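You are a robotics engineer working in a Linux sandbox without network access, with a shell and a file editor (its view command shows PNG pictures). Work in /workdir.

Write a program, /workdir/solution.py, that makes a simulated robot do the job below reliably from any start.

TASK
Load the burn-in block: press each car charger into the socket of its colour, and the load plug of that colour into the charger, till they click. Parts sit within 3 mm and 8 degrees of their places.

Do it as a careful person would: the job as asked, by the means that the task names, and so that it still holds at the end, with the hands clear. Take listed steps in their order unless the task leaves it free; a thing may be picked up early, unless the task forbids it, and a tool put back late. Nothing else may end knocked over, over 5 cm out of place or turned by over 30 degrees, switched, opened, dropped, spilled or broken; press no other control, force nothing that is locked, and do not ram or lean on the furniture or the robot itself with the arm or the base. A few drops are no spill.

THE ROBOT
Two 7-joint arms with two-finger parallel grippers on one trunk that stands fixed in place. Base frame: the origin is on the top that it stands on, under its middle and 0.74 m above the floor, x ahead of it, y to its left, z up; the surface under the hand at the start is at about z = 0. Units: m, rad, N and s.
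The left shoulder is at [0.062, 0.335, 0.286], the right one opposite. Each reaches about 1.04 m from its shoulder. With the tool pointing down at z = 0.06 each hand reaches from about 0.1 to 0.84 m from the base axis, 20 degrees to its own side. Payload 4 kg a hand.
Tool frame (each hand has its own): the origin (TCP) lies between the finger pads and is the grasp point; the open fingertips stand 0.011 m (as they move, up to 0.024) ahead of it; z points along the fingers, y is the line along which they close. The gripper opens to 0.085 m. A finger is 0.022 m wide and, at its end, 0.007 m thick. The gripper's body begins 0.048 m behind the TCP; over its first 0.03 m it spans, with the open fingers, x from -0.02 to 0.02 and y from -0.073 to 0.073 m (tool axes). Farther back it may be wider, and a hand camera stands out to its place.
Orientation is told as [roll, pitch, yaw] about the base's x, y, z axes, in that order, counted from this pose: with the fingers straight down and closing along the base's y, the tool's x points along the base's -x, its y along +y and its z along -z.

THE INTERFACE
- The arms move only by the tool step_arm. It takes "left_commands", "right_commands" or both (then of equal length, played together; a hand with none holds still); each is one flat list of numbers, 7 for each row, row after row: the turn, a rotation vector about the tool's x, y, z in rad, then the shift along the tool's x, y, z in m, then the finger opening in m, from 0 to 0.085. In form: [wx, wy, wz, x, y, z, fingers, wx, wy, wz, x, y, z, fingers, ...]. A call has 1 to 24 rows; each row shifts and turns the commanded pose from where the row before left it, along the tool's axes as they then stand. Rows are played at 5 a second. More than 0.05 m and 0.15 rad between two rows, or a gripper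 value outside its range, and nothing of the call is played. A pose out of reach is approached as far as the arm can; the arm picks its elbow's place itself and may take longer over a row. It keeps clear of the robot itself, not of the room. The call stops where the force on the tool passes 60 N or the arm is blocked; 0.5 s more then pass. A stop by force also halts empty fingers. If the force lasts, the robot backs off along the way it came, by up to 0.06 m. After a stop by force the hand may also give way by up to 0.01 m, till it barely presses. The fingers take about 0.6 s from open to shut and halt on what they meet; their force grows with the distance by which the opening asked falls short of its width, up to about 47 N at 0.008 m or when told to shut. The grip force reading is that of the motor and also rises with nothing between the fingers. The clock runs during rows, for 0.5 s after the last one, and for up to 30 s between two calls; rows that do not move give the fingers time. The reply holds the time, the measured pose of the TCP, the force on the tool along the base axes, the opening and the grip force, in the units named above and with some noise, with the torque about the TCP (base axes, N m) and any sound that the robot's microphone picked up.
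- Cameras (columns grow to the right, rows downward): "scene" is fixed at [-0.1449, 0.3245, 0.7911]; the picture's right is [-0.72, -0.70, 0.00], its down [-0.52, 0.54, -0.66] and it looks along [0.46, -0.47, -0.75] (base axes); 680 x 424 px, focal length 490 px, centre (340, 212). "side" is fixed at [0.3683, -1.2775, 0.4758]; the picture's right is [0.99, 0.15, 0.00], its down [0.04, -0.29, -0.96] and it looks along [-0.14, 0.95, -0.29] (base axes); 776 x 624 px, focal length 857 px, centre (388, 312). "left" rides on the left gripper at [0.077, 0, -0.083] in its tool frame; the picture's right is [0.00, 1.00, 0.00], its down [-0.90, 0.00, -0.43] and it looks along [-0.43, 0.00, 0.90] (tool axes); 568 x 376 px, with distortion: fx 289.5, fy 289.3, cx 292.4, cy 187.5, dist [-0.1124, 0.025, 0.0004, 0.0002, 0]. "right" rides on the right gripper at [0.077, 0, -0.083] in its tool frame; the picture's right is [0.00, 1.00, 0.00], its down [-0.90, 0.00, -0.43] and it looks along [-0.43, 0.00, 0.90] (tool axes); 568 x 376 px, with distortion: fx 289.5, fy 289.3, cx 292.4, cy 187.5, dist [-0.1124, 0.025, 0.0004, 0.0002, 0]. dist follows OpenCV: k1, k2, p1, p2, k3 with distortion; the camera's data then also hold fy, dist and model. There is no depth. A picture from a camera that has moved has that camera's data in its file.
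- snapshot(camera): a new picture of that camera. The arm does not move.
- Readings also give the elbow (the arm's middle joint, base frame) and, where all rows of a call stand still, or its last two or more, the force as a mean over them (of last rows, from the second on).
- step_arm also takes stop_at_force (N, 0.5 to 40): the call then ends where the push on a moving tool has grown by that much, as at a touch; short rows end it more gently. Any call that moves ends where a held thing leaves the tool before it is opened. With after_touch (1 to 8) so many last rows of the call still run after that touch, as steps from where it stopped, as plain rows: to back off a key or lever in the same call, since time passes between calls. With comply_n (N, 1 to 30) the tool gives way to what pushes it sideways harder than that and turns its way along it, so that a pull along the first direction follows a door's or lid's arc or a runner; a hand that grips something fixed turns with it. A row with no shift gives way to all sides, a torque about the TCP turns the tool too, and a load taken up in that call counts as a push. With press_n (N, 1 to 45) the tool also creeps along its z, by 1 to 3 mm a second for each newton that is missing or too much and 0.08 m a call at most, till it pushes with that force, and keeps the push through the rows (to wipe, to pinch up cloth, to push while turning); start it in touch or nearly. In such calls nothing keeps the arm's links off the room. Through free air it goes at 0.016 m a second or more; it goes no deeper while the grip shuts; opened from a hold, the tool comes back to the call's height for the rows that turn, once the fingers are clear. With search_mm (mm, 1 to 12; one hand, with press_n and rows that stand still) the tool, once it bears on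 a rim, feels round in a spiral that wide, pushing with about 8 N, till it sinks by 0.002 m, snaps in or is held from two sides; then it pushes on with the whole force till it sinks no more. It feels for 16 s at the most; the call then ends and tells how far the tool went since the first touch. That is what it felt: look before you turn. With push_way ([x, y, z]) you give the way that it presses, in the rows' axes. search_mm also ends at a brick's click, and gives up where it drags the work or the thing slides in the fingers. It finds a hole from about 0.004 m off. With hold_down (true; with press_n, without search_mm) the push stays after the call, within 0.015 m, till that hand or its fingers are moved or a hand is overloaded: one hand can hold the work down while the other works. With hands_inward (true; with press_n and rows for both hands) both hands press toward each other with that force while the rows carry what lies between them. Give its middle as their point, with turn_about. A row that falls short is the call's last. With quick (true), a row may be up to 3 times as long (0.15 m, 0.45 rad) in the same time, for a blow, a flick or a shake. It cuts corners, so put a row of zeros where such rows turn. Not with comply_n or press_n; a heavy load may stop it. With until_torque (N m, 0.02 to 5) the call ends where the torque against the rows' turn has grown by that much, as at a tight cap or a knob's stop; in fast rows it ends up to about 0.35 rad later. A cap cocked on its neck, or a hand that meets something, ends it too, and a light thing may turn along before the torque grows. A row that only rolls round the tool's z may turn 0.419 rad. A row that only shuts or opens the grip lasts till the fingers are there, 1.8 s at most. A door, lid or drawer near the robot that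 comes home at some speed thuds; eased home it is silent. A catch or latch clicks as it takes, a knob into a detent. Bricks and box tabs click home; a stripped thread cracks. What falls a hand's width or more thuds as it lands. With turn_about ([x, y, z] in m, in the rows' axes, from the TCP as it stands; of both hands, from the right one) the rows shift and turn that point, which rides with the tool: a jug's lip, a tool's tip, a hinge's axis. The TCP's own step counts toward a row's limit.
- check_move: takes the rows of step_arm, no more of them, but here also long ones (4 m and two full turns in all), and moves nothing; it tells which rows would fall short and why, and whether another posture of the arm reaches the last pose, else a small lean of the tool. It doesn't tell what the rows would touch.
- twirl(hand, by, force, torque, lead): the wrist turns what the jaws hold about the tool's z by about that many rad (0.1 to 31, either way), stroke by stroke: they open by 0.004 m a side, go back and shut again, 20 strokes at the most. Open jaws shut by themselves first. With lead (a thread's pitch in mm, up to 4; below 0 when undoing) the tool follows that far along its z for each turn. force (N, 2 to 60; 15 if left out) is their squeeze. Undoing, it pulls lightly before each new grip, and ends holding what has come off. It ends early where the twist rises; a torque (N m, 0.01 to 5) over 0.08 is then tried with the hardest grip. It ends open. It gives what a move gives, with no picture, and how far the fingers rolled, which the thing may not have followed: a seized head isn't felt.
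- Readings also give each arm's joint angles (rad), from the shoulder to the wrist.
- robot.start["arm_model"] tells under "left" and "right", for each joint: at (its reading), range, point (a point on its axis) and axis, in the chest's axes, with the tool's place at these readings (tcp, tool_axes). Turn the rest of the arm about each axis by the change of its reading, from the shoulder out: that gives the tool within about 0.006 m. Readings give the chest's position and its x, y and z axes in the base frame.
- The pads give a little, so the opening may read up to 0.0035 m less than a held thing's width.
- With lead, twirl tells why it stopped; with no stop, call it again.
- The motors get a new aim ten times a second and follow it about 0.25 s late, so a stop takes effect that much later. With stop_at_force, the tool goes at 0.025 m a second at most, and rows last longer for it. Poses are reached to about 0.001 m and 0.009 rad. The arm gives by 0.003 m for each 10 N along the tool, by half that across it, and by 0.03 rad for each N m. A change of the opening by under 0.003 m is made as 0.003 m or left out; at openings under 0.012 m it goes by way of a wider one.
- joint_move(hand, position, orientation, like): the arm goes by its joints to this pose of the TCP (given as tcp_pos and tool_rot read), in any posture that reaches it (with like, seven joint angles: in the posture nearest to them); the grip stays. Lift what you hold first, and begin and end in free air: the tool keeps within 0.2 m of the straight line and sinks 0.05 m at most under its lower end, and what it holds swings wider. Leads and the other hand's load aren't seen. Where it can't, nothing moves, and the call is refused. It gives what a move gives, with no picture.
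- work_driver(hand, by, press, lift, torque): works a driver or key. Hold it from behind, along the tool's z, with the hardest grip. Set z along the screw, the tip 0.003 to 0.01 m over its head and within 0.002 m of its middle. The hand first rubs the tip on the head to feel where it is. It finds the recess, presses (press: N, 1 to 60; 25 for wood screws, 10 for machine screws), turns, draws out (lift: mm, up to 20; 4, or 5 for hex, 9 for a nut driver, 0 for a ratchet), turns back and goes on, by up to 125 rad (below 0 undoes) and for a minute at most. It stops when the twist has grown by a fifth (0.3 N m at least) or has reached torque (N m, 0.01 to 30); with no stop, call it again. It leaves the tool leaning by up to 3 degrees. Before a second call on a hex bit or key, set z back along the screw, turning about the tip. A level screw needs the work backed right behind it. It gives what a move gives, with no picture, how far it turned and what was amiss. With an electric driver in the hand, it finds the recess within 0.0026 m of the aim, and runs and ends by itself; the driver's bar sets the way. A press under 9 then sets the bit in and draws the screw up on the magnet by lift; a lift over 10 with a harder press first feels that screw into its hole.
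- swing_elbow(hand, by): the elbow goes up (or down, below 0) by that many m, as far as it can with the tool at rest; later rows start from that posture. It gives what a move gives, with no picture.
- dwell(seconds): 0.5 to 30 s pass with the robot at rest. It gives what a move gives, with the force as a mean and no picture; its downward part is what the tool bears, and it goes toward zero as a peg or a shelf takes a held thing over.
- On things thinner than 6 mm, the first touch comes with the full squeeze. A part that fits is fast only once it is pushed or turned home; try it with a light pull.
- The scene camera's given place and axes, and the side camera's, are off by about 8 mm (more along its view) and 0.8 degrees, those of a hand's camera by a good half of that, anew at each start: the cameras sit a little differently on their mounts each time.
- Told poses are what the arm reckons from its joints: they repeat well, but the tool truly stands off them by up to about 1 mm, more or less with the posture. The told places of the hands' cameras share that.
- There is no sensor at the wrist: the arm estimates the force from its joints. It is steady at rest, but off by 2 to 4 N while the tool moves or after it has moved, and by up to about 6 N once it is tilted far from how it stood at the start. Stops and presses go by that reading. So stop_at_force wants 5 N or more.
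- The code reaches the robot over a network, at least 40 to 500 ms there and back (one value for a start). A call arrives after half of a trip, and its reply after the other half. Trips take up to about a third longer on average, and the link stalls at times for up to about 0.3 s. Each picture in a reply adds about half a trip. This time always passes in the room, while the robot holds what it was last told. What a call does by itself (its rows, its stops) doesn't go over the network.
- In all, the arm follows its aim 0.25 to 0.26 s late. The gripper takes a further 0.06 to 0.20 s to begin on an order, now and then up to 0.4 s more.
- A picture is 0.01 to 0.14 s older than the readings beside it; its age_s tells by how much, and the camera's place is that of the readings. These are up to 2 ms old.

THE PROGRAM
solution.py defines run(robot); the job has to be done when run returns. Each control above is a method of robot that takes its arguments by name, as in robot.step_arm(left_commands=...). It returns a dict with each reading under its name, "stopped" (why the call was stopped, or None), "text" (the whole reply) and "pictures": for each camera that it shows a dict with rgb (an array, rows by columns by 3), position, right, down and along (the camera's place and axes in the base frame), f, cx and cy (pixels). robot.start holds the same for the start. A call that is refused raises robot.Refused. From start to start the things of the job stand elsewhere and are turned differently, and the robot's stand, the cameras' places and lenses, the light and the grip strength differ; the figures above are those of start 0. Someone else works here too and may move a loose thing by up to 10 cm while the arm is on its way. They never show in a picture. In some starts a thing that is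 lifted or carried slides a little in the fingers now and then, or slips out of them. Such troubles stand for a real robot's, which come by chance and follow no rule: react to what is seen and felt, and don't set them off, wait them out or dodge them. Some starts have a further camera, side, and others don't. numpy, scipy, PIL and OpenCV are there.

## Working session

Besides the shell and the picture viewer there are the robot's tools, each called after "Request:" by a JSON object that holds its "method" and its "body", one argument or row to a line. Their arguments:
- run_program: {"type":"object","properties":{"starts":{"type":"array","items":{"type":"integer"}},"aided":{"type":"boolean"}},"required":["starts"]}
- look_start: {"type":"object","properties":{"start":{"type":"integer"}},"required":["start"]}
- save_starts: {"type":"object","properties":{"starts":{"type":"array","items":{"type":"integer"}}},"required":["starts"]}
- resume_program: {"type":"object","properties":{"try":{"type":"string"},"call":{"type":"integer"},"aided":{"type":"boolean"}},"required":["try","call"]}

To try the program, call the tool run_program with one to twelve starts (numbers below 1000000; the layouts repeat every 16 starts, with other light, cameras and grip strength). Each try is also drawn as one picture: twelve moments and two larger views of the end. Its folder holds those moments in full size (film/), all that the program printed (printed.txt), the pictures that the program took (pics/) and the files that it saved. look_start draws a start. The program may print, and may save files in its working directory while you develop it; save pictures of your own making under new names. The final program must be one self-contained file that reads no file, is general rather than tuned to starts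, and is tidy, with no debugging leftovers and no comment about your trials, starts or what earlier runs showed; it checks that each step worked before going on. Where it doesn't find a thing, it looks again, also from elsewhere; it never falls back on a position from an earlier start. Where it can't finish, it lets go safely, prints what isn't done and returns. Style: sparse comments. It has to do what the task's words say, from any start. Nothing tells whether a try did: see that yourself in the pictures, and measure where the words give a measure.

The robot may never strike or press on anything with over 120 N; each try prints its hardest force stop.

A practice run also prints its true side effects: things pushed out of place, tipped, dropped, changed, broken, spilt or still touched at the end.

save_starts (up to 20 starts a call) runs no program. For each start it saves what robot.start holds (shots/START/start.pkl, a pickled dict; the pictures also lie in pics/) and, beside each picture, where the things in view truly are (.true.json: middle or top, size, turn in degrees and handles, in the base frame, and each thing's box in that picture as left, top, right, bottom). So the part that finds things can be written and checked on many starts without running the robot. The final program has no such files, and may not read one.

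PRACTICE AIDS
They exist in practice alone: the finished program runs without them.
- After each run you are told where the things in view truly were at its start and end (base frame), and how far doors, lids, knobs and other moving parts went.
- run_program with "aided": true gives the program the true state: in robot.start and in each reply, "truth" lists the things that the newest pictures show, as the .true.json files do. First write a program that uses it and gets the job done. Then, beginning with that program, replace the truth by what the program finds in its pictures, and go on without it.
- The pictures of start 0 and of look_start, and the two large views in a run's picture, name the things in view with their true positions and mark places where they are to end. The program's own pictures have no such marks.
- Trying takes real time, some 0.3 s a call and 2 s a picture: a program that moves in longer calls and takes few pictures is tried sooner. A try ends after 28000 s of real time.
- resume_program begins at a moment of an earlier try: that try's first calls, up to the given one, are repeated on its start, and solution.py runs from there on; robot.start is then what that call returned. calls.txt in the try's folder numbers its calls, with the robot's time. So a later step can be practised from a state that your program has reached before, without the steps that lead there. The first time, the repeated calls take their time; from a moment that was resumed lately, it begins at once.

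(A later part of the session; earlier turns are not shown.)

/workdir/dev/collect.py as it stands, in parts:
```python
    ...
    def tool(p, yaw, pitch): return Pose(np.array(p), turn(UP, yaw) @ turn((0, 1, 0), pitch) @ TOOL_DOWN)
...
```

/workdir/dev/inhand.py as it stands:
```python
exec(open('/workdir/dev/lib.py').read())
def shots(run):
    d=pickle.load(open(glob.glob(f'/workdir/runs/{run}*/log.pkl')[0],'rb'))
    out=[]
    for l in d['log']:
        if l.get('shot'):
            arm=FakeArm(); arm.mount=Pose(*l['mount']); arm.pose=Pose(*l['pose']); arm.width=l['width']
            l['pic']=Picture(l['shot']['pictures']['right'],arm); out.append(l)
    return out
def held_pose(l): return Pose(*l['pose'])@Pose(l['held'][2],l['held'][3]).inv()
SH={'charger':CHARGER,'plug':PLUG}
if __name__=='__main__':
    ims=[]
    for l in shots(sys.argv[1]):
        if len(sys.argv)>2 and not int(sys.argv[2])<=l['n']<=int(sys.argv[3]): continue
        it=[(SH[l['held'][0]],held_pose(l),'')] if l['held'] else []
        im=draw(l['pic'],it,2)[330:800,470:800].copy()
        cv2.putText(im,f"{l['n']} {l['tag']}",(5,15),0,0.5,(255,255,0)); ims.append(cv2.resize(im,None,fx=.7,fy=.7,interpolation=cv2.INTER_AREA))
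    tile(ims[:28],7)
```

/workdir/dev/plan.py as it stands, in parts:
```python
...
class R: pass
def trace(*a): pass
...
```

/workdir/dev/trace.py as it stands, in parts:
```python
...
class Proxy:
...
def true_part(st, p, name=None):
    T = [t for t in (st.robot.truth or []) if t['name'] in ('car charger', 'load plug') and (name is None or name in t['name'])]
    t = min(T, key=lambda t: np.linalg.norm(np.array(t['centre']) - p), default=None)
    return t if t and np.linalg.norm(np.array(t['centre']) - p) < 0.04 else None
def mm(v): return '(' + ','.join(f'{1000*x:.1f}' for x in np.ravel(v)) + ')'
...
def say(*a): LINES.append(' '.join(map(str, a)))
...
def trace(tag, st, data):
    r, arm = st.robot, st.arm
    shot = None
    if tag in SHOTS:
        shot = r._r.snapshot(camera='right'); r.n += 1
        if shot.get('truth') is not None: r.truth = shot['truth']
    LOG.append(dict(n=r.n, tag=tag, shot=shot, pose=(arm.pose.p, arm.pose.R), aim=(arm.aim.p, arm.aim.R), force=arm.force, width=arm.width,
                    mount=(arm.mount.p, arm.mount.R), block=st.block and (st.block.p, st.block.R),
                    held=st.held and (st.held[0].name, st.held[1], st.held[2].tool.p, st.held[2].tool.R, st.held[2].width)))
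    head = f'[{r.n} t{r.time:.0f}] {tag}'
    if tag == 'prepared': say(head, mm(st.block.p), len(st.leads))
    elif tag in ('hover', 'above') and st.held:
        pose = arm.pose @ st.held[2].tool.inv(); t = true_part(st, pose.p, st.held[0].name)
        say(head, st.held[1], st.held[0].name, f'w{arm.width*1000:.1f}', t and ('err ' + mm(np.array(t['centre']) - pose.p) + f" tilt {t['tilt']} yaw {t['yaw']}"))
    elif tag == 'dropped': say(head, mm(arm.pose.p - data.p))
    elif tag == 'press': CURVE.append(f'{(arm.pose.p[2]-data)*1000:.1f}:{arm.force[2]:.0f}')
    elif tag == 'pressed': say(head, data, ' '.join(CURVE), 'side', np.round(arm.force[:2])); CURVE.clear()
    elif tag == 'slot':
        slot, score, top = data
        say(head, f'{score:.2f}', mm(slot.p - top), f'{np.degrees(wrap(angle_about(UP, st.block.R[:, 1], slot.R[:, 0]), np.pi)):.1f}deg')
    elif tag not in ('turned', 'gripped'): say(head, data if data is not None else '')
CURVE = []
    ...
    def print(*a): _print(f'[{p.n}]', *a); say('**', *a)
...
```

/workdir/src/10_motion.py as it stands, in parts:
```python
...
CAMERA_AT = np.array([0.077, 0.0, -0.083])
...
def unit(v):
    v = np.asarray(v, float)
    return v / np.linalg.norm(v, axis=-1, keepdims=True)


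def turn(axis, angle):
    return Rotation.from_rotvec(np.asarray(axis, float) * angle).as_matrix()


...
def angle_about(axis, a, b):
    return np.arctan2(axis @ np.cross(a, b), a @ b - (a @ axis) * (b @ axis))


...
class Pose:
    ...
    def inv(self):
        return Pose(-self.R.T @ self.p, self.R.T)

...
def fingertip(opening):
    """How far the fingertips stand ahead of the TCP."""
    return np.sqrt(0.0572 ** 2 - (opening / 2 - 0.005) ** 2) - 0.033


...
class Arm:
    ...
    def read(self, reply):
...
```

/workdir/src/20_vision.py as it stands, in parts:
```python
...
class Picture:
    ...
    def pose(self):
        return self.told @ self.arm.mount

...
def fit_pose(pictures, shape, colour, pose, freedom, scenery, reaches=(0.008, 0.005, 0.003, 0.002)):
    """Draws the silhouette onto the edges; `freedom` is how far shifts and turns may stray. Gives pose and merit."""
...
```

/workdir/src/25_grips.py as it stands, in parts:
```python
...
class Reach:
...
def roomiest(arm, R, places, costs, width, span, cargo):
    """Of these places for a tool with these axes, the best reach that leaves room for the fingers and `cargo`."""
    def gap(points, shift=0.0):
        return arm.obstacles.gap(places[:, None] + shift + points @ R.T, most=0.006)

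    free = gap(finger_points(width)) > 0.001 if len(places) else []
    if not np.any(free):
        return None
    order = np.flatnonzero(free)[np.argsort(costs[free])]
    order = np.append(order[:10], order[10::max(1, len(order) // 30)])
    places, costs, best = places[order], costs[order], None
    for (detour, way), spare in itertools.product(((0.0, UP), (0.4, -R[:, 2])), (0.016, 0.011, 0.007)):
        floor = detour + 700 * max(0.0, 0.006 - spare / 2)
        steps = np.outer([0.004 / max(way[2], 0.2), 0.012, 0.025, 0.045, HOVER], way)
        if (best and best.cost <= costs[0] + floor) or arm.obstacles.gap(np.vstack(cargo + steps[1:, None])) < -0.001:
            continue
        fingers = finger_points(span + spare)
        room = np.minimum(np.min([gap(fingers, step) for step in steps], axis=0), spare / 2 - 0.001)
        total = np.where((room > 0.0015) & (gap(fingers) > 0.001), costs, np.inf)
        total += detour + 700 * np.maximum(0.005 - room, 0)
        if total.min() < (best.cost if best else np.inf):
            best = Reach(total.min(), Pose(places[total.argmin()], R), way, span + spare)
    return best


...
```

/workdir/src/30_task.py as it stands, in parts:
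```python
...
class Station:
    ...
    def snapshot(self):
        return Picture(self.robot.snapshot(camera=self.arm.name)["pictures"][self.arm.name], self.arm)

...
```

View /workdir/start0/pics/000_scene.png

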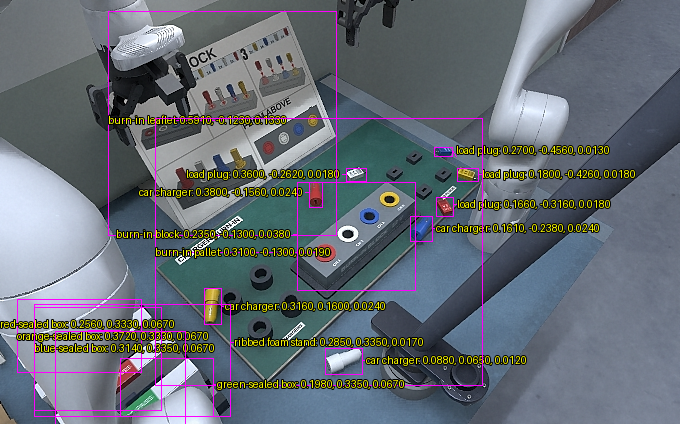

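```bash
cd /workdir && python - <<'E'
import re
p='src/25_grips.py'; s=open(p).read()
old="""        if (best and best.cost <= costs[0] + floor) or arm.obstacles.gap(np.vstack(cargo + steps[1:, None])) < -0.001:
            continue
"""
new="""        if best and best.cost <= costs[0] + floor:
            continue
        if detour and arm.obstacles.gap(np.vstack(cargo + steps[1:, None])) < -0.001:
            continue
"""
assert old in s
open(p,'w').write(s.replace(old,new))

p='dev/trace.py'; s=open(p).read()
s=s.replace("held=st.held and (st.held[0].name, st.held[1], st.held[2].tool.p, st.held[2].tool.R, st.held[2].width)","held=st.held and (st.held.shape.name, st.held.colour, st.held.grip.tool.p, st.held.grip.tool.R, st.held.grip.width), arm=arm.name")
s=s.replace("pose = arm.pose @ st.held[2].tool.inv(); t = true_part(st, pose.p, st.held[0].name)","pose = arm.pose @ st.held.grip.tool.inv(); t = true_part(st, pose.p, st.held.shape.name)")
s=s.replace("say(head, st.held[1], st.held[0].name,","say(head, st.held.colour, st.held.shape.name,")
s=s.replace("shot = r._r.snapshot(camera='right'); r.n += 1","shot = r._r.snapshot(camera=arm.name); r.n += 1")
s=s.replace("""    elif tag not in ('turned', 'gripped')""","""    elif tag == 'study':
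        part, n = data; t = true_part(st, part.pose.p)
        say(head, part.colour, part.shape.name, f'n{n} m{part.merit:.2f}', 'flat' if part.flat else f'free{np.degrees(np.arcsin(part.pose.R[2,2])):.0f}', 'sure' if part.sure else '?', mm(part.pose.p), t and ('true ' + t['name'] + mm(np.array(t['centre']) - part.pose.p) + f" tilt {t['tilt']}"))
    elif tag == 'plan':
        part, a, rc, g = data
        say(head, a.name, f"{'D' if g.direct else 's'} {rc.cost:.1f} w{g.width*1000:.0f}+{(rc.opening-g.width)*1000:.0f} lean{np.degrees(np.arccos(-rc.tool.R[2,2])):.0f}{'^' if rc.tool.R[2,0]>0 else 'v'}{'' if rc.way[2]>.999 else ' slant'}", 'tool-in-part', mm(g.tool.p))
    elif tag == 'check': say(head, f'm{data[0]:.2f} moved {data[1]*1000:.1f}')
    elif tag == 'plug': say(head, f'm{data[1]:.2f}', mm(data[0].p - data[2].p))
    elif tag == 'turned': say(head, f'{data[0]:.2f} {np.degrees(data[1]):.1f}deg')
    elif tag not in ('turned', 'gripped')""")
open(p,'w').write(s)
p='dev/inhand.py'; s=open(p).read()
s=s.replace("l['shot']['pictures']['right']","l['shot']['pictures'][l.get('arm','right')]")
open(p,'w').write(s)
E
OMP_NUM_THREADS=1 python dev/plan.py 6 0 1; ./build.sh dev/trace.py
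```

```text
6 rc D 1.0 w26+16 lean36^ [0s]|wc D 1.4 w26+16 lean25v [1s]|bc D 0.4 w26+16 lean0v [0s]|yc s 3.1 w26+16 lean0v [3s]|rp s 2.9 w20+16 lean5^ [2s]|wp s 2.1 w20+16 lean0v [2s]|bp s 4.1 w43+16 lean0v [6s]|yp s 2.8 w20+16 lean3^ [1s]
0 rc D 1.6 w26+16 lean25v [1s]|wc D 1.5 w26+16 lean25v [1s]|bc D 2.9 w26+11 lean37v [3s]|yc s 3.5 w60+16 lean5v [3s]|rp s 3.2 w20+16 lean36^ [4s]|wp D 1.4 w20+16 lean45v [0s]|bp s 2.4 w20+16 lean3v [1s]|yp D 1.3 w20+16 lean36v [0s]
1 rc D 1.2 w26+16 lean36v [0s]|wc s 3.0 w21+21 lean0v [3s]|bc s 2.5 w26+16 lean0v [2s]|yc s 3.8 w60+16 lean5v [7s]|rp D 1.3 w20+16 lean45v [0s]|wp s 3.4 w43+16 lean0v [5s]|bp D 1.7 w20+16 lean25^ [0s]|yp s 2.5 w20+16 lean25v [1s]
```

Request:
{"method": "run_program", "body": {
  "starts": [1,0],
  "aided": true
}}

```text
start 1: the program ran to its end; ended at 1538 s after 707 calls; force stops 0; side effects: none; picture: runs/018_start1/film.png
truly, at the start (base frame, m): car charger middle [0.41, -0.339, 0.024], turned -3.0 degrees; load plug middle [0.219, -0.51, 0.018], turned -39.0 degrees; car charger middle [0.23, -0.071, 0.024], turned -116.0 degrees; load plug middle [0.354, -0.28, 0.018], turned -9.0 degrees; car charger middle [0.172, 0.02, 0.012], turned -126.0 degrees; load plug middle [0.439, -0.472, 0.018], turned 97.0 degrees; car charger middle [0.308, 0.045, 0.024], turned -164.0 degrees; load plug middle [0.184, -0.436, 0.011], turned -74.0 degrees; orange-sealed box middle [0.422, 0.233, 0.067], turned -90.0 degrees; blue-sealed box middle [0.364, 0.235, 0.067], turned -90.0 degrees; burn-in leaflet middle [0.642, -0.225, 0.133], turned -89.0 degrees; burn-in block middle [0.285, -0.23, 0.038], turned -90.0 degrees; red-sealed box middle [0.306, 0.233, 0.067], turned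 -90.0 degrees; burn-in pallet middle [0.36, -0.23, 0.019], turned -90.0 degrees; ribbed foam stand middle [0.335, 0.235, 0.017], turned -90.0 degrees; green-sealed box middle [0.248, 0.235, 0.067], turned -90.0 degrees
truly, at the end (base frame, m): car charger middle [0.285, -0.139, 0.055], turned -92.0 degrees; load plug middle [0.285, -0.139, 0.098], turned 89.0 degrees; car charger middle [0.285, -0.199, 0.055], turned 90.0 degrees; load plug middle [0.285, -0.199, 0.098], turned -90.0 degrees; car charger middle [0.285, -0.259, 0.055], turned 90.0 degrees; load plug middle [0.285, -0.259, 0.098], turned -91.0 degrees; car charger middle [0.285, -0.319, 0.055], turned -91.0 degrees; load plug middle [0.286, -0.319, 0.098], turned -90.0 degrees; burn-in block middle [0.285, -0.229, 0.038], turned -90.0 degrees; burn-in pallet middle [0.36, -0.23, 0.019], turned -90.0 degrees; export carton left bottom flap middle [0.25, 0.665, 0.008], turned to 0.0 degrees (shut 90.0, open 0.0); export carton front bottom flap middle [0.246, 0.635, 0.002], turned to 0.0 degrees (shut 90.0, open 0.0); export carton left wall middle [0.36, 0.665, 0.008], turned to 2.0 degrees (shut 90.0, open 0.0); burn-in leaflet middle [0.642, -0.225, 0.133], turned -89.0 degrees; export carton back bottom flap middle [0.246, 0.485, 0.011], turned to 0.0 degrees (shut 90.0, open 0.0); red-sealed box middle [0.306, 0.233, 0.067], turned -90.0 degrees
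truly, parts that move: export carton back top flap turns from 90 (shut) to 0 (open) degrees: 0 at the start, 0 to 0 on the way, 0 at the end; export carton right top flap turns from 90 (shut) to 0 (open) degrees: -0 at the start, -0 to -0 on the way, -0 at the end; export carton back wall turns from 90 (shut) to 0 (open) degrees: 178 at the start, 178 to 178 on the way, 178 at the end; export carton front top flap turns from 90 (shut) to 0 (open) degrees: 0 at the start, 0 to 0 on the way, 0 at the end; export carton back bottom flap turns from 90 (shut) to 0 (open) degrees: 0 at the start, 0 to 0 on the way, 0 at the end; export carton left bottom flap turns from 90 (shut) to 0 (open) degrees: 0 at the start, 0 to 0 on the way, 0 at the end; export carton front bottom flap turns from 90 (shut) to 0 (open) degrees: 0 at the start, 0 to 0 on the way, 0 at the end; export carton left wall turns from 90 (shut) to 0 (open) degrees: 2 at the start, 2 to 2 on the way, 2 at the end
[143] [143] STOP joint_move stopped (right hand): the held thing left the tool; the commanded pose is now the measured one
[143] blue charger: stopped (right hand): the held thing left the tool; the commanded pose is now the measured one
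[289] [289] STOP joint_move stopped (right hand): the held thing left the tool; the commanded pose is now the measured one
[289] red plug: stopped (right hand): the held thing left the tool; the commanded pose is now the measured one
[309] red plug: the grip missed
[348] red plug: it was not found
[535] red plug: it was not found
[618] red plug: it was not found
[656] red plug: it was not found
[707] end t=1537

start 0: the program ran to its end; ended at 666 s after 388 calls; force stops 0; side effects: none; picture: runs/018_start0/film.png
truly, at the start (base frame, m): car charger middle [0.38, -0.156, 0.024], turned 23.0 degrees; load plug middle [0.166, -0.316, 0.018], turned -118.0 degrees; car charger middle [0.088, 0.065, 0.012], turned -26.0 degrees; load plug middle [0.36, -0.262, 0.018], turned 161.0 degrees; car charger middle [0.161, -0.238, 0.024], turned -142.0 degrees; load plug middle [0.27, -0.456, 0.013], turned -26.0 degrees; car charger middle [0.316, 0.16, 0.024], turned -170.0 degrees; load plug middle [0.18, -0.426, 0.018], turned 106.0 degrees; burn-in leaflet middle [0.591, -0.123, 0.133], turned -91.0 degrees; orange-sealed box middle [0.372, 0.333, 0.067], turned -90.0 degrees; burn-in block middle [0.235, -0.13, 0.038], turned -90.0 degrees; blue-sealed box middle [0.314, 0.335, 0.067], turned -90.0 degrees; burn-in pallet middle [0.31, -0.13, 0.019], turned -90.0 degrees; red-sealed box middle [0.256, 0.333, 0.067], turned -90.0 degrees; ribbed foam stand middle [0.285, 0.335, 0.017], turned -90.0 degrees; green-sealed box middle [0.198, 0.335, 0.067], turned -90.0 degrees
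truly, at the end (base frame, m): car charger middle [0.235, -0.04, 0.055], turned 89.0 degrees; load plug middle [0.235, -0.039, 0.098], turned -90.0 degrees; car charger middle [0.235, -0.1, 0.055], turned 89.0 degrees; load plug middle [0.235, -0.099, 0.098], turned -91.0 degrees; car charger middle [0.235, -0.16, 0.055], turned -90.0 degrees; load plug middle [0.234, -0.159, 0.098], turned -90.0 degrees; car charger middle [0.235, -0.22, 0.055], turned 90.0 degrees; load plug middle [0.235, -0.219, 0.098], turned -91.0 degrees; burn-in pallet middle [0.31, -0.13, 0.019], turned -90.0 degrees; burn-in block middle [0.235, -0.13, 0.038], turned -90.0 degrees; burn-in leaflet middle [0.591, -0.123, 0.133], turned -91.0 degrees; export carton left bottom flap middle [0.2, 0.765, 0.008], turned to 0.0 degrees (shut 90.0, open 0.0); export carton back bottom flap middle [0.196, 0.585, 0.011], turned to 0.0 degrees (shut 90.0, open 0.0); rework pallet middle [0.3, -0.12, -0.185], turned -90.0 degrees; export carton left wall middle [0.31, 0.765, 0.008], turned to 2.0 degrees (shut 90.0, open 0.0); scrap tray middle [0.33, -0.33, -0.168], turned -90.0 degrees
truly, parts that move: export carton right top flap turns from 90 (shut) to 0 (open) degrees: -0 at the start, -0 to -0 on the way, -0 at the end; export carton back top flap turns from 90 (shut) to 0 (open) degrees: 0 at the start, 0 to 0 on the way, 0 at the end; export carton right wall turns from 90 (shut) to 0 (open) degrees: 2 at the start, 2 to 2 on the way, 2 at the end; export carton back wall turns from 90 (shut) to 0 (open) degrees: 178 at the start, 178 to 178 on the way, 178 at the end; export carton left bottom flap turns from 90 (shut) to 0 (open) degrees: 0 at the start, 0 to 0 on the way, 0 at the end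; export carton back bottom flap turns from 90 (shut) to 0 (open) degrees: 0 at the start, 0 to 0 on the way, 0 at the end; export carton left wall turns from 90 (shut) to 0 (open) degrees: 2 at the start, 2 to 2 on the way, 2 at the end
[385] end t=666
```

```bash
cd /workdir && cat runs/018_start0/trace.txt | cut -c1-170
```

```text
[22 t63] prepared (234.3,-129.3,0.4) 25
[24 t68] study red charger n1 m0.97 flat sure (380.3,-156.4,24.7) true car charger(-0.3,0.4,-0.7) tilt 85
[24 t68] plan right D 1.7 w26+16 lean36^ tool-in-part (-0.0,12.3,26.5)
[27 t87] check m0.98 moved 0.6
[35 t104] hover red charger w25.5 err (-1.0,0.0,-1.1) tilt 0 yaw 11.0
[37 t108] dropped (1.6,-0.7,-0.0)
[43 t117] slot 0.94 (0.3,-0.3,100.6) -78.5deg
[53 t132] turned 0.90 0.0deg
[61 t141] pressed True 15.6:9 14.7:14 13.5:20 11.1:22 9.0:22 5.3:22 1.6:20 -0.8:21 side [-3. -6.]
[67 t148] slot 0.94 (0.8,0.5,85.0) -1.5deg
[69 t151] study white charger n1 m0.98 flat sure (86.8,65.3,12.7) true car charger(1.2,-0.3,-0.7) tilt 85
[69 t151] plan right D 1.2 w26+16 lean25v tool-in-part (-0.0,14.1,27.9)
[72 t155] check m0.98 moved 0.7
[79 t173] hover white charger w26.0 err (-0.4,0.1,0.6) tilt 0 yaw 42.0
[81 t177] dropped (0.8,-0.6,0.2)
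[88 t186] slot 0.94 (0.3,-0.3,103.5) -47.5deg
[98 t200] turned 0.87 1.5deg
[107 t210] pressed True 17.6:8 16.9:12 15.9:20 15.1:24 14.7:31 8.7:22 6.2:22 2.5:23 0.2:25 side [-2. -5.]
[113 t217] slot 0.87 (-0.3,0.3,86.8) -2.0deg
[115 t220] study blue charger n1 m0.96 flat sure (160.6,-237.8,24.7) true car charger(0.4,-0.2,-0.7) tilt 85
[115 t220] plan right D 2.3 w26+11 lean27^ tool-in-part (2.5,14.3,35.1)
[118 t226] check m0.95 moved 0.7
[123] refused joint_move it found no way there; nothing moved
[126 t245] hover blue charger w26.0 err (-1.2,0.4,-0.9) tilt 0 yaw -10.0
[128 t249] dropped (0.1,-0.2,3.4)
[134 t259] slot 0.95 (0.0,0.3,108.1) 80.5deg
[144 t272] turned 0.89 0.5deg
[154 t283] pressed True 22.7:9 20.0:9 19.1:16 17.6:21 17.0:27 16.1:32 9.6:23 6.7:23 3.3:22 2.1:27 side [ 1. -5.]
[160 t290] slot 0.92 (0.3,0.0,87.7) -0.5deg
[168 t304] study yellow charger n1 m0.90 flat ? (315.3,160.6,24.7) true car charger(0.7,-0.6,-0.7) tilt 85
[170 t308] study yellow charger n2 m0.92 flat sure (315.3,160.5,24.7) true car charger(0.7,-0.5,-0.7) tilt 85
[170 t308] plan right s 3.5 w60+16 lean13^ tool-in-part (0.1,12.9,-0.0)
[173 t316] check m0.91 moved 0.5
[187 t337] study yellow charger n1 m0.97 flat sure (357.7,20.5,24.7) true car charger(0.3,-0.5,-0.7) tilt 85
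[187 t337] plan right D 1.2 w26+16 lean25v tool-in-part (0.0,14.1,27.9)
[190 t343] check m0.96 moved 0.5
[199 t361] hover yellow charger w25.5 err (-0.6,0.6,1.2) tilt 0 yaw 7.0
[201 t366] dropped (0.8,-0.3,1.6)
[207 t374] slot 0.93 (0.0,0.0,108.2) -83.5deg
[217 t393] turned 0.65 -1.0deg
[227 t404] pressed True 22.7:7 19.3:7 18.7:14 17.7:20 16.9:27 15.3:30 8.6:20 5.3:19 2.5:20 0.5:25 side [ 1. -6.]
[233 t411] slot 0.90 (0.3,0.8,85.0) -1.5deg
[237 t416] study red plug n1 m0.99 free-1 ? (161.0,-315.6,12.7) true load plug(5.0,-0.4,5.3) tilt 90
[239 t420] study red plug n2 m0.88 flat sure (165.2,-315.6,18.4) true load plug(0.8,-0.4,-0.4) tilt 90
[239 t420] plan right s 3.0 w20+16 lean36v tool-in-part (0.0,20.9,-8.3)
[242 t428] check m0.88 moved 0.6
[257 t453] study red plug n1 m0.87 flat ? (359.7,-178.8,18.4) true load plug(0.3,-0.2,-0.4) tilt 90
[259 t456] study red plug n2 m0.88 flat sure (359.6,-178.8,18.4) true load plug(0.4,-0.2,-0.4) tilt 90
[259 t456] plan right D 1.4 w20+16 lean25^ tool-in-part (0.0,21.7,15.3)
[262 t464] check m0.97 moved 0.3
[272 t481] hover red plug w20.0 err (-0.1,0.5,-0.8) tilt 0 yaw -91.0
[273 t484] above red plug w20.0 err (0.1,-0.5,-1.0) tilt 1 yaw -91.0
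[279 t490] pressed True 9.8:2 8.7:5 8.3:11 6.0:13 3.7:14 1.0:17 side [ 0. -3.]
[285 t499] plug m0.70 (-0.0,0.3,-1.0)
[287 t501] study white plug n1 m0.94 flat sure (358.4,-260.8,18.4) true load plug(1.6,-1.2,-0.4) tilt 90
[287 t501] plan right D 1.1 w20+16 lean45v tool-in-part (0.0,19.8,19.8)
[290 t506] check m0.93 moved 1.2
[299 t524] hover white plug w20.0 err (-0.1,-0.1,-0.0) tilt 0 yaw -91.0
[300 t527] above white plug w20.0 err (0.0,0.3,0.6) tilt 0 yaw -91.0
[305 t532] pressed True 9.7:1 7.4:2 6.5:10 3.6:10 -0.3:10 side [ 2. -1.]
[311 t540] plug m0.55 (-0.0,0.0,-0.3)
[313 t543] study blue plug n1 m0.92 free-15 ? (269.9,-456.0,11.3) true load plug(0.1,-1.0,-0.3) tilt 103
[315 t547] study blue plug n2 m0.90 free-13 sure (270.0,-455.7,11.1) true load plug(0.0,-1.3,-0.1) tilt 103
[315 t547] plan right s 2.4 w20+16 lean1v tool-in-part (-0.0,18.6,7.1)
[318 t552] check m0.96 moved 0.2
[332 t575] study blue plug n1 m0.90 flat sure (392.9,-279.1,18.4) true load plug(1.1,-0.9,-0.4) tilt 90
[332 t575] plan right D 1.3 w20+16 lean36v tool-in-part (-0.0,21.0,17.1)
[335 t582] check m0.95 moved 0.6
[340] refused joint_move it found no way there; nothing moved
[343 t601] hover blue plug w20.0 err (-0.6,-0.3,1.0) tilt 0 yaw -90.0
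[344 t604] above blue plug w20.0 err (-0.1,0.0,1.3) tilt 0 yaw -90.0
[350 t610] pressed True 10.4:-0 7.2:2 6.4:5 4.0:11 3.0:16 -0.6:13 side [ 3. -2.]
[356 t618] plug m0.73 (-0.3,0.2,0.1)
[360 t628] study yellow plug n1 m0.96 flat sure (178.9,-425.7,18.4) true load plug(1.1,-0.3,-0.4) tilt 90
[360 t628] plan right D 1.1 w20+16 lean36v tool-in-part (0.0,21.0,17.1)
[363 t631] check m0.90 moved 0.1
[368] refused joint_move it found no way there; nothing moved
[371 t648] hover yellow plug w20.0 err (-0.3,0.1,1.3) tilt 0 yaw -91.0
[372 t651] above yellow plug w20.0 err (-0.8,0.4,1.4) tilt 0 yaw -91.0
[379 t658] pressed True 10.2:2 7.0:4 5.5:6 5.2:13 3.4:16 1.9:22 -2.1:20 side [ 1. -2.]
[385 t666] plug m0.71 (-0.2,0.2,-0.5)
** end t=666
```

```bash
cd /workdir && cat runs/018_start1/trace.txt | cut -c1-170 | grep -v -E "slot|above|dropped|turned"
```

```text
[22 t69] prepared (285.4,-228.6,1.1) 18
[24 t75] study red charger n1 m0.97 flat sure (410.3,-338.3,25.3) true car charger(-0.3,-0.7,-1.3) tilt 85
[24 t75] plan right D 1.2 w26+16 lean36^ tool-in-part (0.0,13.1,27.1)
[28 t84] check m0.97 moved 0.3
[35 t103] hover red charger w25.7 err (-2.7,0.9,0.2) tilt 1 yaw -11.0
[64 t151] pressed True 17.6:8 16.5:14 15.1:18 14.0:22 9.4:18 6.2:18 2.4:18 0.3:17 side [ 1. -4.]
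[72 t166] study white charger n1 m0.94 flat sure (230.2,-69.5,25.3) true car charger(-0.2,-1.5,-1.3) tilt 85
[72 t166] plan right s 2.8 w21+21 lean0v tool-in-part (0.0,13.9,-4.8)
[75 t174] check m0.94 moved 0.6
[89 t201] study white charger n1 m0.97 flat sure (410.9,-77.3,25.3) true car charger(0.1,-0.7,-1.3) tilt 85
[89 t201] plan right D 1.4 w26+16 lean36^ tool-in-part (0.0,13.1,27.1)
[92 t215] check m0.96 moved 0.2
[99 t235] hover white charger w26.0 err (-1.1,0.3,-0.9) tilt 1 yaw 9.0
[126 t280] pressed True 15.2:7 14.4:14 13.0:21 12.6:26 12.0:33 4.9:24 1.8:20 -1.2:22 -2.3:26 side [-4. -6.]
[134 t294] study blue charger n1 m0.88 flat sure (172.4,21.0,13.3) true car charger(-0.4,-1.0,-1.3) tilt 85
[134 t294] plan right s 2.4 w26+16 lean0v tool-in-part (-0.0,13.5,20.1)
[137 t300] check m0.89 moved 0.7
** [143] STOP joint_move stopped (right hand): the held thing left the tool; the commanded pose is now the measured one
** blue charger: stopped (right hand): the held thing left the tool; the commanded pose is now the measured one
[153 t331] study blue charger n1 m0.93 flat sure (243.4,8.2,25.3) true car charger(0.6,-1.2,-1.3) tilt 85
[153 t331] plan right s 3.4 w21+21 lean0v tool-in-part (0.0,16.2,-18.7)
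[156 t342] check m0.87 moved 1.1
[170 t368] study blue charger n1 m0.96 flat sure (408.8,-79.4,25.3) true car charger(-0.8,-0.6,-1.3) tilt 85
[170 t368] plan right D 1.0 w26+16 lean36^ tool-in-part (0.0,12.3,26.5)
[173 t374] check m0.95 moved 0.5
[181 t395] hover blue charger w25.7 err (-1.4,0.3,0.3) tilt 1 yaw 80.0
[206 t435] pressed True 15.7:9 14.5:13 13.1:18 8.7:16 5.9:15 2.6:15 -0.3:14 side [-0. -2.]
[214 t448] study yellow charger n1 m0.89 flat ? (307.8,46.0,25.3) true car charger(0.2,-0.0,-1.3) tilt 85
[216 t452] study yellow charger n2 m0.90 flat sure (307.9,46.7,25.3) true car charger(0.1,-0.7,-1.3) tilt 85
[216 t452] plan right s 3.5 w60+16 lean5v tool-in-part (-5.0,12.4,-0.0)
[219 t464] check m0.90 moved 0.4
[233 t490] study yellow charger n1 m0.98 flat sure (410.9,-77.5,25.3) true car charger(-0.9,-0.5,-1.3) tilt 85
[233 t490] plan right D 1.1 w26+16 lean36v tool-in-part (-0.0,13.1,27.1)
[236 t497] check m0.98 moved 1.2
[243 t517] hover yellow charger w26.0 err (-0.8,0.9,-2.3) tilt 1 yaw -11.0
[269 t567] pressed True 16.3:7 15.2:13 14.3:19 8.5:13 5.6:12 3.1:12 0.3:16 side [ 0. -3.]
[279 t582] study red plug n1 m0.82 flat sure (219.3,-508.8,19.1) true load plug(-0.3,-1.2,-1.1) tilt 90
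[279 t582] plan right D 1.1 w20+16 lean45v tool-in-part (0.0,19.8,19.8)
[282 t589] check m0.92 moved 1.3
** [289] STOP joint_move stopped (right hand): the held thing left the tool; the commanded pose is now the measured one
** red plug: stopped (right hand): the held thing left the tool; the commanded pose is now the measured one
[293 t612] plug m0.09 (0.1,0.0,12.7)
[295 t614] plug m0.08 (0.1,-0.1,-4.8)
[299 t621] study red plug n1 m0.90 flat ? (290.4,-438.8,19.1) true load plug(0.6,-2.2,3.9) tilt 90
[301 t624] study red plug n2 m0.85 free-5 sure (291.2,-441.5,24.8) true load plug(-0.2,0.5,-1.8) tilt 90
[301 t624] plan right s 2.8 w20+16 lean14v tool-in-part (0.0,22.7,15.9)
[304 t632] check m0.51 moved 3.7
** red plug: the grip missed
[313 t650] plug m0.07 (0.0,-0.0,1.1)
[315 t654] plug m0.18 (-0.1,0.2,-28.4)
[317 t658] study red plug n1 m0.49 free62 ? (285.3,-444.1,2.6) true load plug(4.7,2.1,19.4) tilt 90
[319 t662] study red plug n2 m0.62 free3 ? (295.8,-433.9,19.4) true load plug(-5.8,-8.1,2.6) tilt 90
[321 t666] study red plug n3 m0.79 free4 ? (290.1,-441.0,23.2) true load plug(-0.1,-1.0,-1.2) tilt 90
** red plug: it was not found
[351 t750] study white plug n1 m0.81 free15 ? (350.8,-290.2,18.5) true load plug(3.2,10.2,-0.5) tilt 90
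[353 t754] study white plug n2 m0.24 flat ? (353.4,-279.5,19.1) None
[355 t757] study white plug n1 m0.93 free13 ? (399.5,-324.2,11.0) true load plug(3.5,-5.8,7.0) tilt 90
[358 t762] study white plug n2 m0.70 flat sure (403.6,-328.0,19.1) true load plug(-0.6,-2.0,-1.1) tilt 90
[358 t762] plan right D 1.2 w20+16 lean36^ tool-in-part (0.0,21.0,17.1)
[361 t770] check m0.94 moved 0.7
[370 t792] hover white plug w20.1 err (-1.0,-0.2,1.2) tilt 1 yaw -90.0
[378 t805] pressed True 9.7:-2 7.2:-1 5.8:3 5.5:9 4.9:16 1.8:18 -2.0:16 side [2. 0.]
[384 t815] plug m0.49 (0.0,0.7,-0.9)
[386 t818] study blue plug n1 m0.88 flat sure (439.1,-471.4,19.1) true load plug(-0.1,-0.6,-1.1) tilt 90
[386 t818] plan right D 1.7 w20+16 lean25^ tool-in-part (0.0,21.7,15.3)
[389 t831] check m0.94 moved 0.3
[396 t850] hover blue plug w20.1 err (-0.7,0.4,-0.7) tilt 0 yaw -91.0
[403 t862] pressed True 9.6:-1 8.4:3 7.7:8 4.9:8 3.2:12 -0.6:11 side [-1.  0.]
[409 t872] plug m0.71 (0.0,0.4,-1.7)
[411 t875] study yellow plug n1 m0.98 free-13 ? (182.0,-434.8,6.8) true load plug(2.0,-1.2,4.2) tilt 103
[413 t879] study yellow plug n2 m0.93 free-15 sure (184.2,-435.0,11.3) true load plug(-0.2,-1.0,-0.3) tilt 103
[413 t879] plan right s 2.6 w20+16 lean25v tool-in-part (-0.0,18.2,-3.4)
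[416 t885] check m0.96 moved 0.8
[430 t912] study yellow plug n1 m0.87 flat sure (410.8,-377.1,19.1) true load plug(-0.8,-0.9,-1.1) tilt 90
[430 t912] plan right D 1.4 w20+16 lean25v tool-in-part (0.0,21.7,15.3)
[433 t921] check m0.91 moved 0.3
[445 t945] hover yellow plug w20.1 err (-0.7,-0.8,1.5) tilt 0 yaw -89.0
[454 t960] pressed False 10.3:-1 7.3:-2 5.2:2 4.7:10 4.5:17 4.4:23 3.9:31 3.8:36 side [ 0. -2.]
[465 t974] pressed False 9.7:-1 7.1:-2 6.1:4 5.9:12 5.6:20 5.6:27 5.5:35 side [ 1. -2.]
[477 t990] pressed False 9.9:-3 6.9:-3 5.2:1 4.4:8 4.0:16 3.8:24 3.7:29 3.4:37 side [-3.  0.]
[489 t1006] pressed True 9.9:-3 6.5:-2 5.4:2 4.9:10 4.5:17 4.1:22 3.7:30 3.6:38 -3.4:28 side [1. 1.]
[496 t1018] plug m0.67 (0.1,0.2,-1.8)
[498 t1020] plug m0.15 (0.1,-0.1,-20.2)
[500 t1025] plug m0.13 (0.1,-0.2,-19.8)
[530 t1114] study red plug n1 m0.72 free20 ? (288.0,-447.8,2.8) true load plug(2.0,5.8,19.2) tilt 90
[533 t1119] study red plug n2 m0.45 flat ? (296.1,-435.7,19.1) true load plug(-6.1,-6.3,2.9) tilt 90
[535 t1124] study red plug n3 m0.71 free-2 ? (289.2,-439.8,22.8) true load plug(0.8,-2.2,-0.8) tilt 90
** red plug: it was not found
[538 t1129] plug m0.29 (0.1,0.0,-26.1)
[540 t1133] plug m0.19 (-0.1,0.2,-26.6)
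[543 t1139] study red plug n1 m0.86 free-6 ? (297.5,-440.9,17.8) true load plug(-7.5,-1.1,4.2) tilt 90
[545 t1143] study red plug n2 m0.65 free-8 ? (290.2,-444.0,18.9) true load plug(-0.2,2.0,3.1) tilt 90
[547 t1146] study red plug n3 m0.87 free-0 sure (288.6,-440.7,22.5) true load plug(1.4,-1.3,-0.5) tilt 90
[547 t1146] plan right s 3.3 w43+16 lean0v tool-in-part (13.7,-5.2,0.0)
[550 t1156] check m0.85 moved 1.6
[564 t1183] study red plug n1 m0.98 free-1 ? (411.7,-378.9,20.3) true load plug(-0.7,-0.1,1.7) tilt 90
[566 t1187] study red plug n2 m0.88 free-1 ? (410.8,-377.7,23.0) true load plug(0.2,-1.3,-1.0) tilt 90
[568 t1190] study red plug n3 m0.88 free-1 sure (410.5,-377.4,22.3) true load plug(0.5,-1.6,-0.3) tilt 90
[568 t1190] plan right s 2.4 w12+16 lean4v tool-in-part (17.3,0.0,4.3)
[571 t1197] check m0.90 moved 0.7
[585 t1221] study red plug n1 m0.97 free1 ? (408.8,-377.7,16.8) true load plug(2.2,-0.3,5.2) tilt 90
[587 t1225] study red plug n2 m0.90 free0 ? (411.3,-376.3,22.1) true load plug(-0.3,-1.7,-0.1) tilt 90
[589 t1232] study red plug n3 m0.90 free-11 ? (412.5,-376.8,24.4) true load plug(-1.5,-1.2,-2.4) tilt 90
** red plug: it was not found
[621 t1327] plug m0.30 (0.1,-0.1,-26.6)
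[623 t1331] plug m0.05 (-0.1,0.0,-1.0)
[625 t1335] study red plug n1 m0.91 free-6 ? (412.7,-378.7,18.2) true load plug(-1.7,0.7,3.8) tilt 90
[627 t1339] study red plug n2 m0.65 free-2 ? (412.5,-379.5,18.5) true load plug(-1.5,1.5,3.5) tilt 90
[629 t1342] study red plug n3 m0.87 free-0 ? (411.1,-377.5,23.7) true load plug(-0.1,-0.5,-1.7) tilt 90
** red plug: it was not found
[659 t1427] plug m0.12 (0.1,-0.1,-9.5)
[661 t1431] plug m0.07 (0.1,-0.0,-9.4)
[663 t1435] study red plug n1 m0.91 free-6 ? (412.9,-379.1,17.3) true load plug(-1.9,1.1,4.7) tilt 90
[665 t1439] study red plug n2 m0.65 free-4 ? (412.4,-379.6,18.7) true load plug(-1.4,1.6,3.3) tilt 90
[667 t1442] study red plug n3 m0.87 free-0 sure (411.0,-377.6,23.7) true load plug(-0.0,-0.4,-1.7) tilt 90
[667 t1442] plan right s 3.2 w43+16 lean0v tool-in-part (6.6,13.9,-0.0)
[670 t1450] check m0.84 moved 0.6
[684 t1482] study red plug n1 m0.91 flat sure (442.3,-322.3,19.1) true load plug(-0.3,-0.7,-1.1) tilt 90
[684 t1482] plan right D 1.8 w20+16 lean36^ tool-in-part (0.0,21.0,17.1)
[687 t1496] check m0.97 moved 0.7
[694 t1516] hover red plug w20.1 err (-1.5,0.4,-1.5) tilt 0 yaw 89.0
[701 t1527] pressed True 10.4:-1 8.8:4 8.3:9 7.9:14 7.1:21 1.5:14 side [ 4. -2.]
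[707 t1537] plug m0.69 (-0.0,0.4,-1.3)
** end t=1537
```

```bash
cd /workdir; python dev/inhand.py 018_start0
```

```text
(no output)
```

View /workdir/pics/a.png

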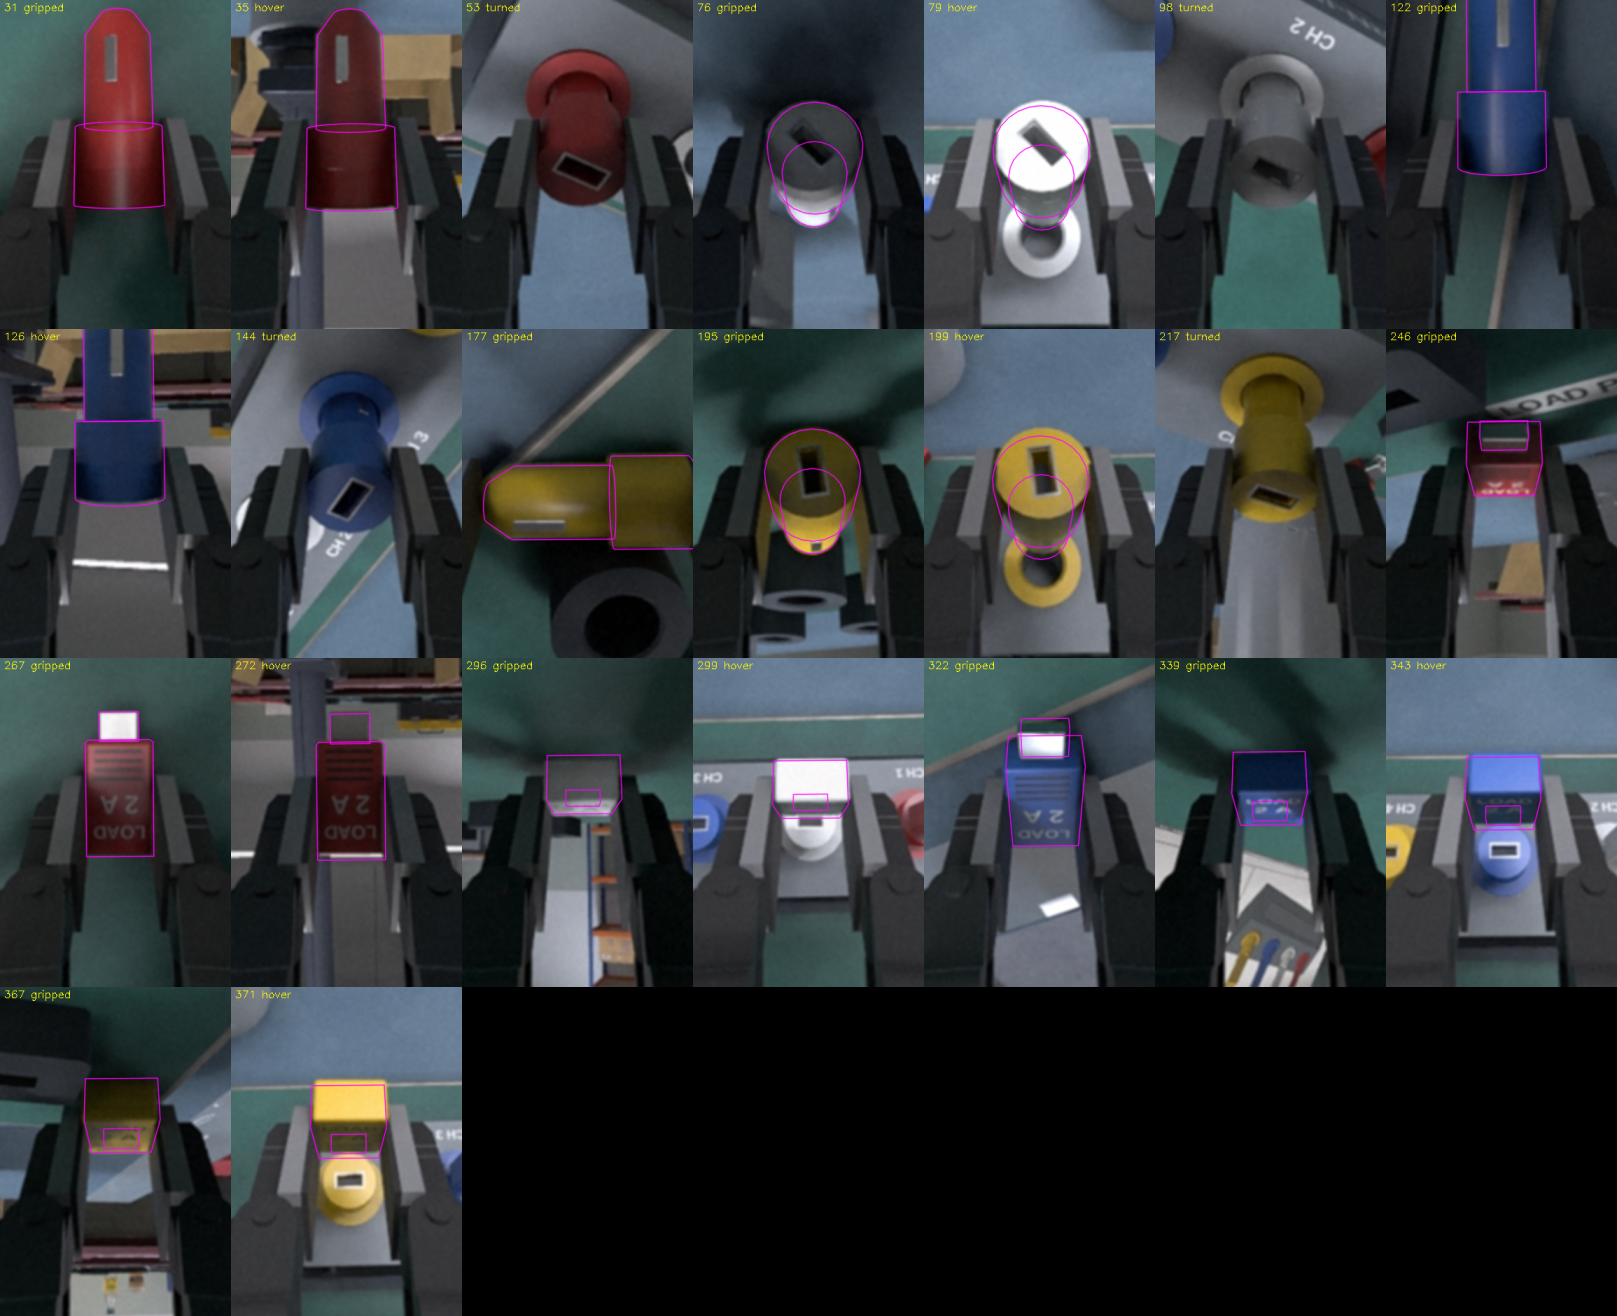

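```bash
cd /workdir && cat > dev/h1.py <<'E'
exec(open('/workdir/dev/inhand.py').read().split("if __name__")[0])
class Open:
    def in_sight(s,p,e): return np.ones(len(p),bool)
def cases(runs):
    for run in runs:
        for l in shots(run):
            if l['tag']=='hover':
                pose=held_pose(l); T=[t for t in l['shot'].get('truth') or [] if l['held'][0] in t['name']]
                t=min(T,key=lambda t:np.linalg.norm(t['centre']-pose.p)) if T else None
                yield run,l,t
if __name__=='__main__':
  ims=[]
  for run,l,t in cases(sys.argv[1:]):
    pic=l['pic']; shape=SH[l['held'][0]]; col=l['held'][1]; tool=pic.tool
    nominal=tool.inv()@held_pose(l)
    pic.told=tool.inv()@pic.told
    pad=Pose(np.array([0,0,fingertip(l['width'])-0.008]))
    res=[]
    for a in (0,.25,-.25,.5,-.5,.8,-.8):
        start=pad@Pose(np.zeros(3),turn((0,1,0),a))@pad.inv()@nominal
        p,m=fit_pose([pic],shape,col,start,np.array([.002,.0005,.002,.003,.1,.003]),Open(),(0.005,0.003,0.002))
        res.append((m,p,a))
    def d(p): 
        tip=np.array([0,0,-shape.length/2]); return f"{np.degrees(angle_about(np.array([0,1.,0]),nominal.R[:,2],p.R[:,2])):5.1f}deg tip{np.linalg.norm(p(tip)-nominal(tip))*1000:4.1f}"
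    b=max(res,key=lambda r:r[0])
    print(run[:3]+run[9:],l['n'],col[0]+shape.name[0],'side' if abs(unit(nominal.p-CAMERA_AT)@nominal.R[:,2])<.7 else 'back',f"true tilt {t and t['tilt']} err {t and np.linalg.norm(t['centre']-held_pose(l).p)*1000:.1f} | m0 {res[0][0]:.2f} {d(res[0][1])} | best {b[0]:.2f} {d(b[1])}")
E
python dev/h1.py 016_start0 017_start1 017_start2 017_start3 017_start4 018_start0 018_start1
```

```text
Traceback (most recent call last):
  File "/workdir/dev/h1.py", line 21, in <module>
    p,m=fit_pose([pic],shape,col,start,np.array([.002,.0005,.002,.003,.1,.003]),Open(),(0.005,0.003,0.002))
        ~~~~~~~~^^^^^^^^^^^^^^^^^^^^^^^^^^^^^^^^^^^^^^^^^^^^^^^^^^^^^^^^^^^^^^^^^^^^^^^^^^^^^^^^^^^^^^^^^^^
  File "/workdir/solution.py", line 708, in fit_pose
    found = [edges(picture, shape, colour, pose, reach, scenery) for picture in pictures]
             ~~~~~^^^^^^^^^^^^^^^^^^^^^^^^^^^^^^^^^^^^^^^^^^^^^^
  File "/workdir/solution.py", line 691, in edges
    profile = sample(picture.patches(colour), pixels[:, None] + offsets[:, None] * normals[:, None]).clip(0.0, 2.0)
                     ~~~~~~~~~~~~~~~^^^^^^^^
  File "/workdir/solution.py", line 516, in patches
    gap = self.disc(0.0015 if colour == "white" else 0.003)
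  File "/workdir/solution.py", line 511, in disc
    return cv2.getStructuringElement(cv2.MORPH_ELLIPSE, (size, size))
           ~~~~~~~~~~~~~~~~~~~~~~~~~^^^^^^^^^^^^^^^^^^^^^^^^^^^^^^^^^
cv2.error: OpenCV(4.12.0) /io/opencv/modules/imgproc/src/filterengine.hpp:367: error: (-215:Assertion failed) anchor.inside(Rect(0, 0, ksize.width, ksize.height)) in function 'normalizeAnchor'
```

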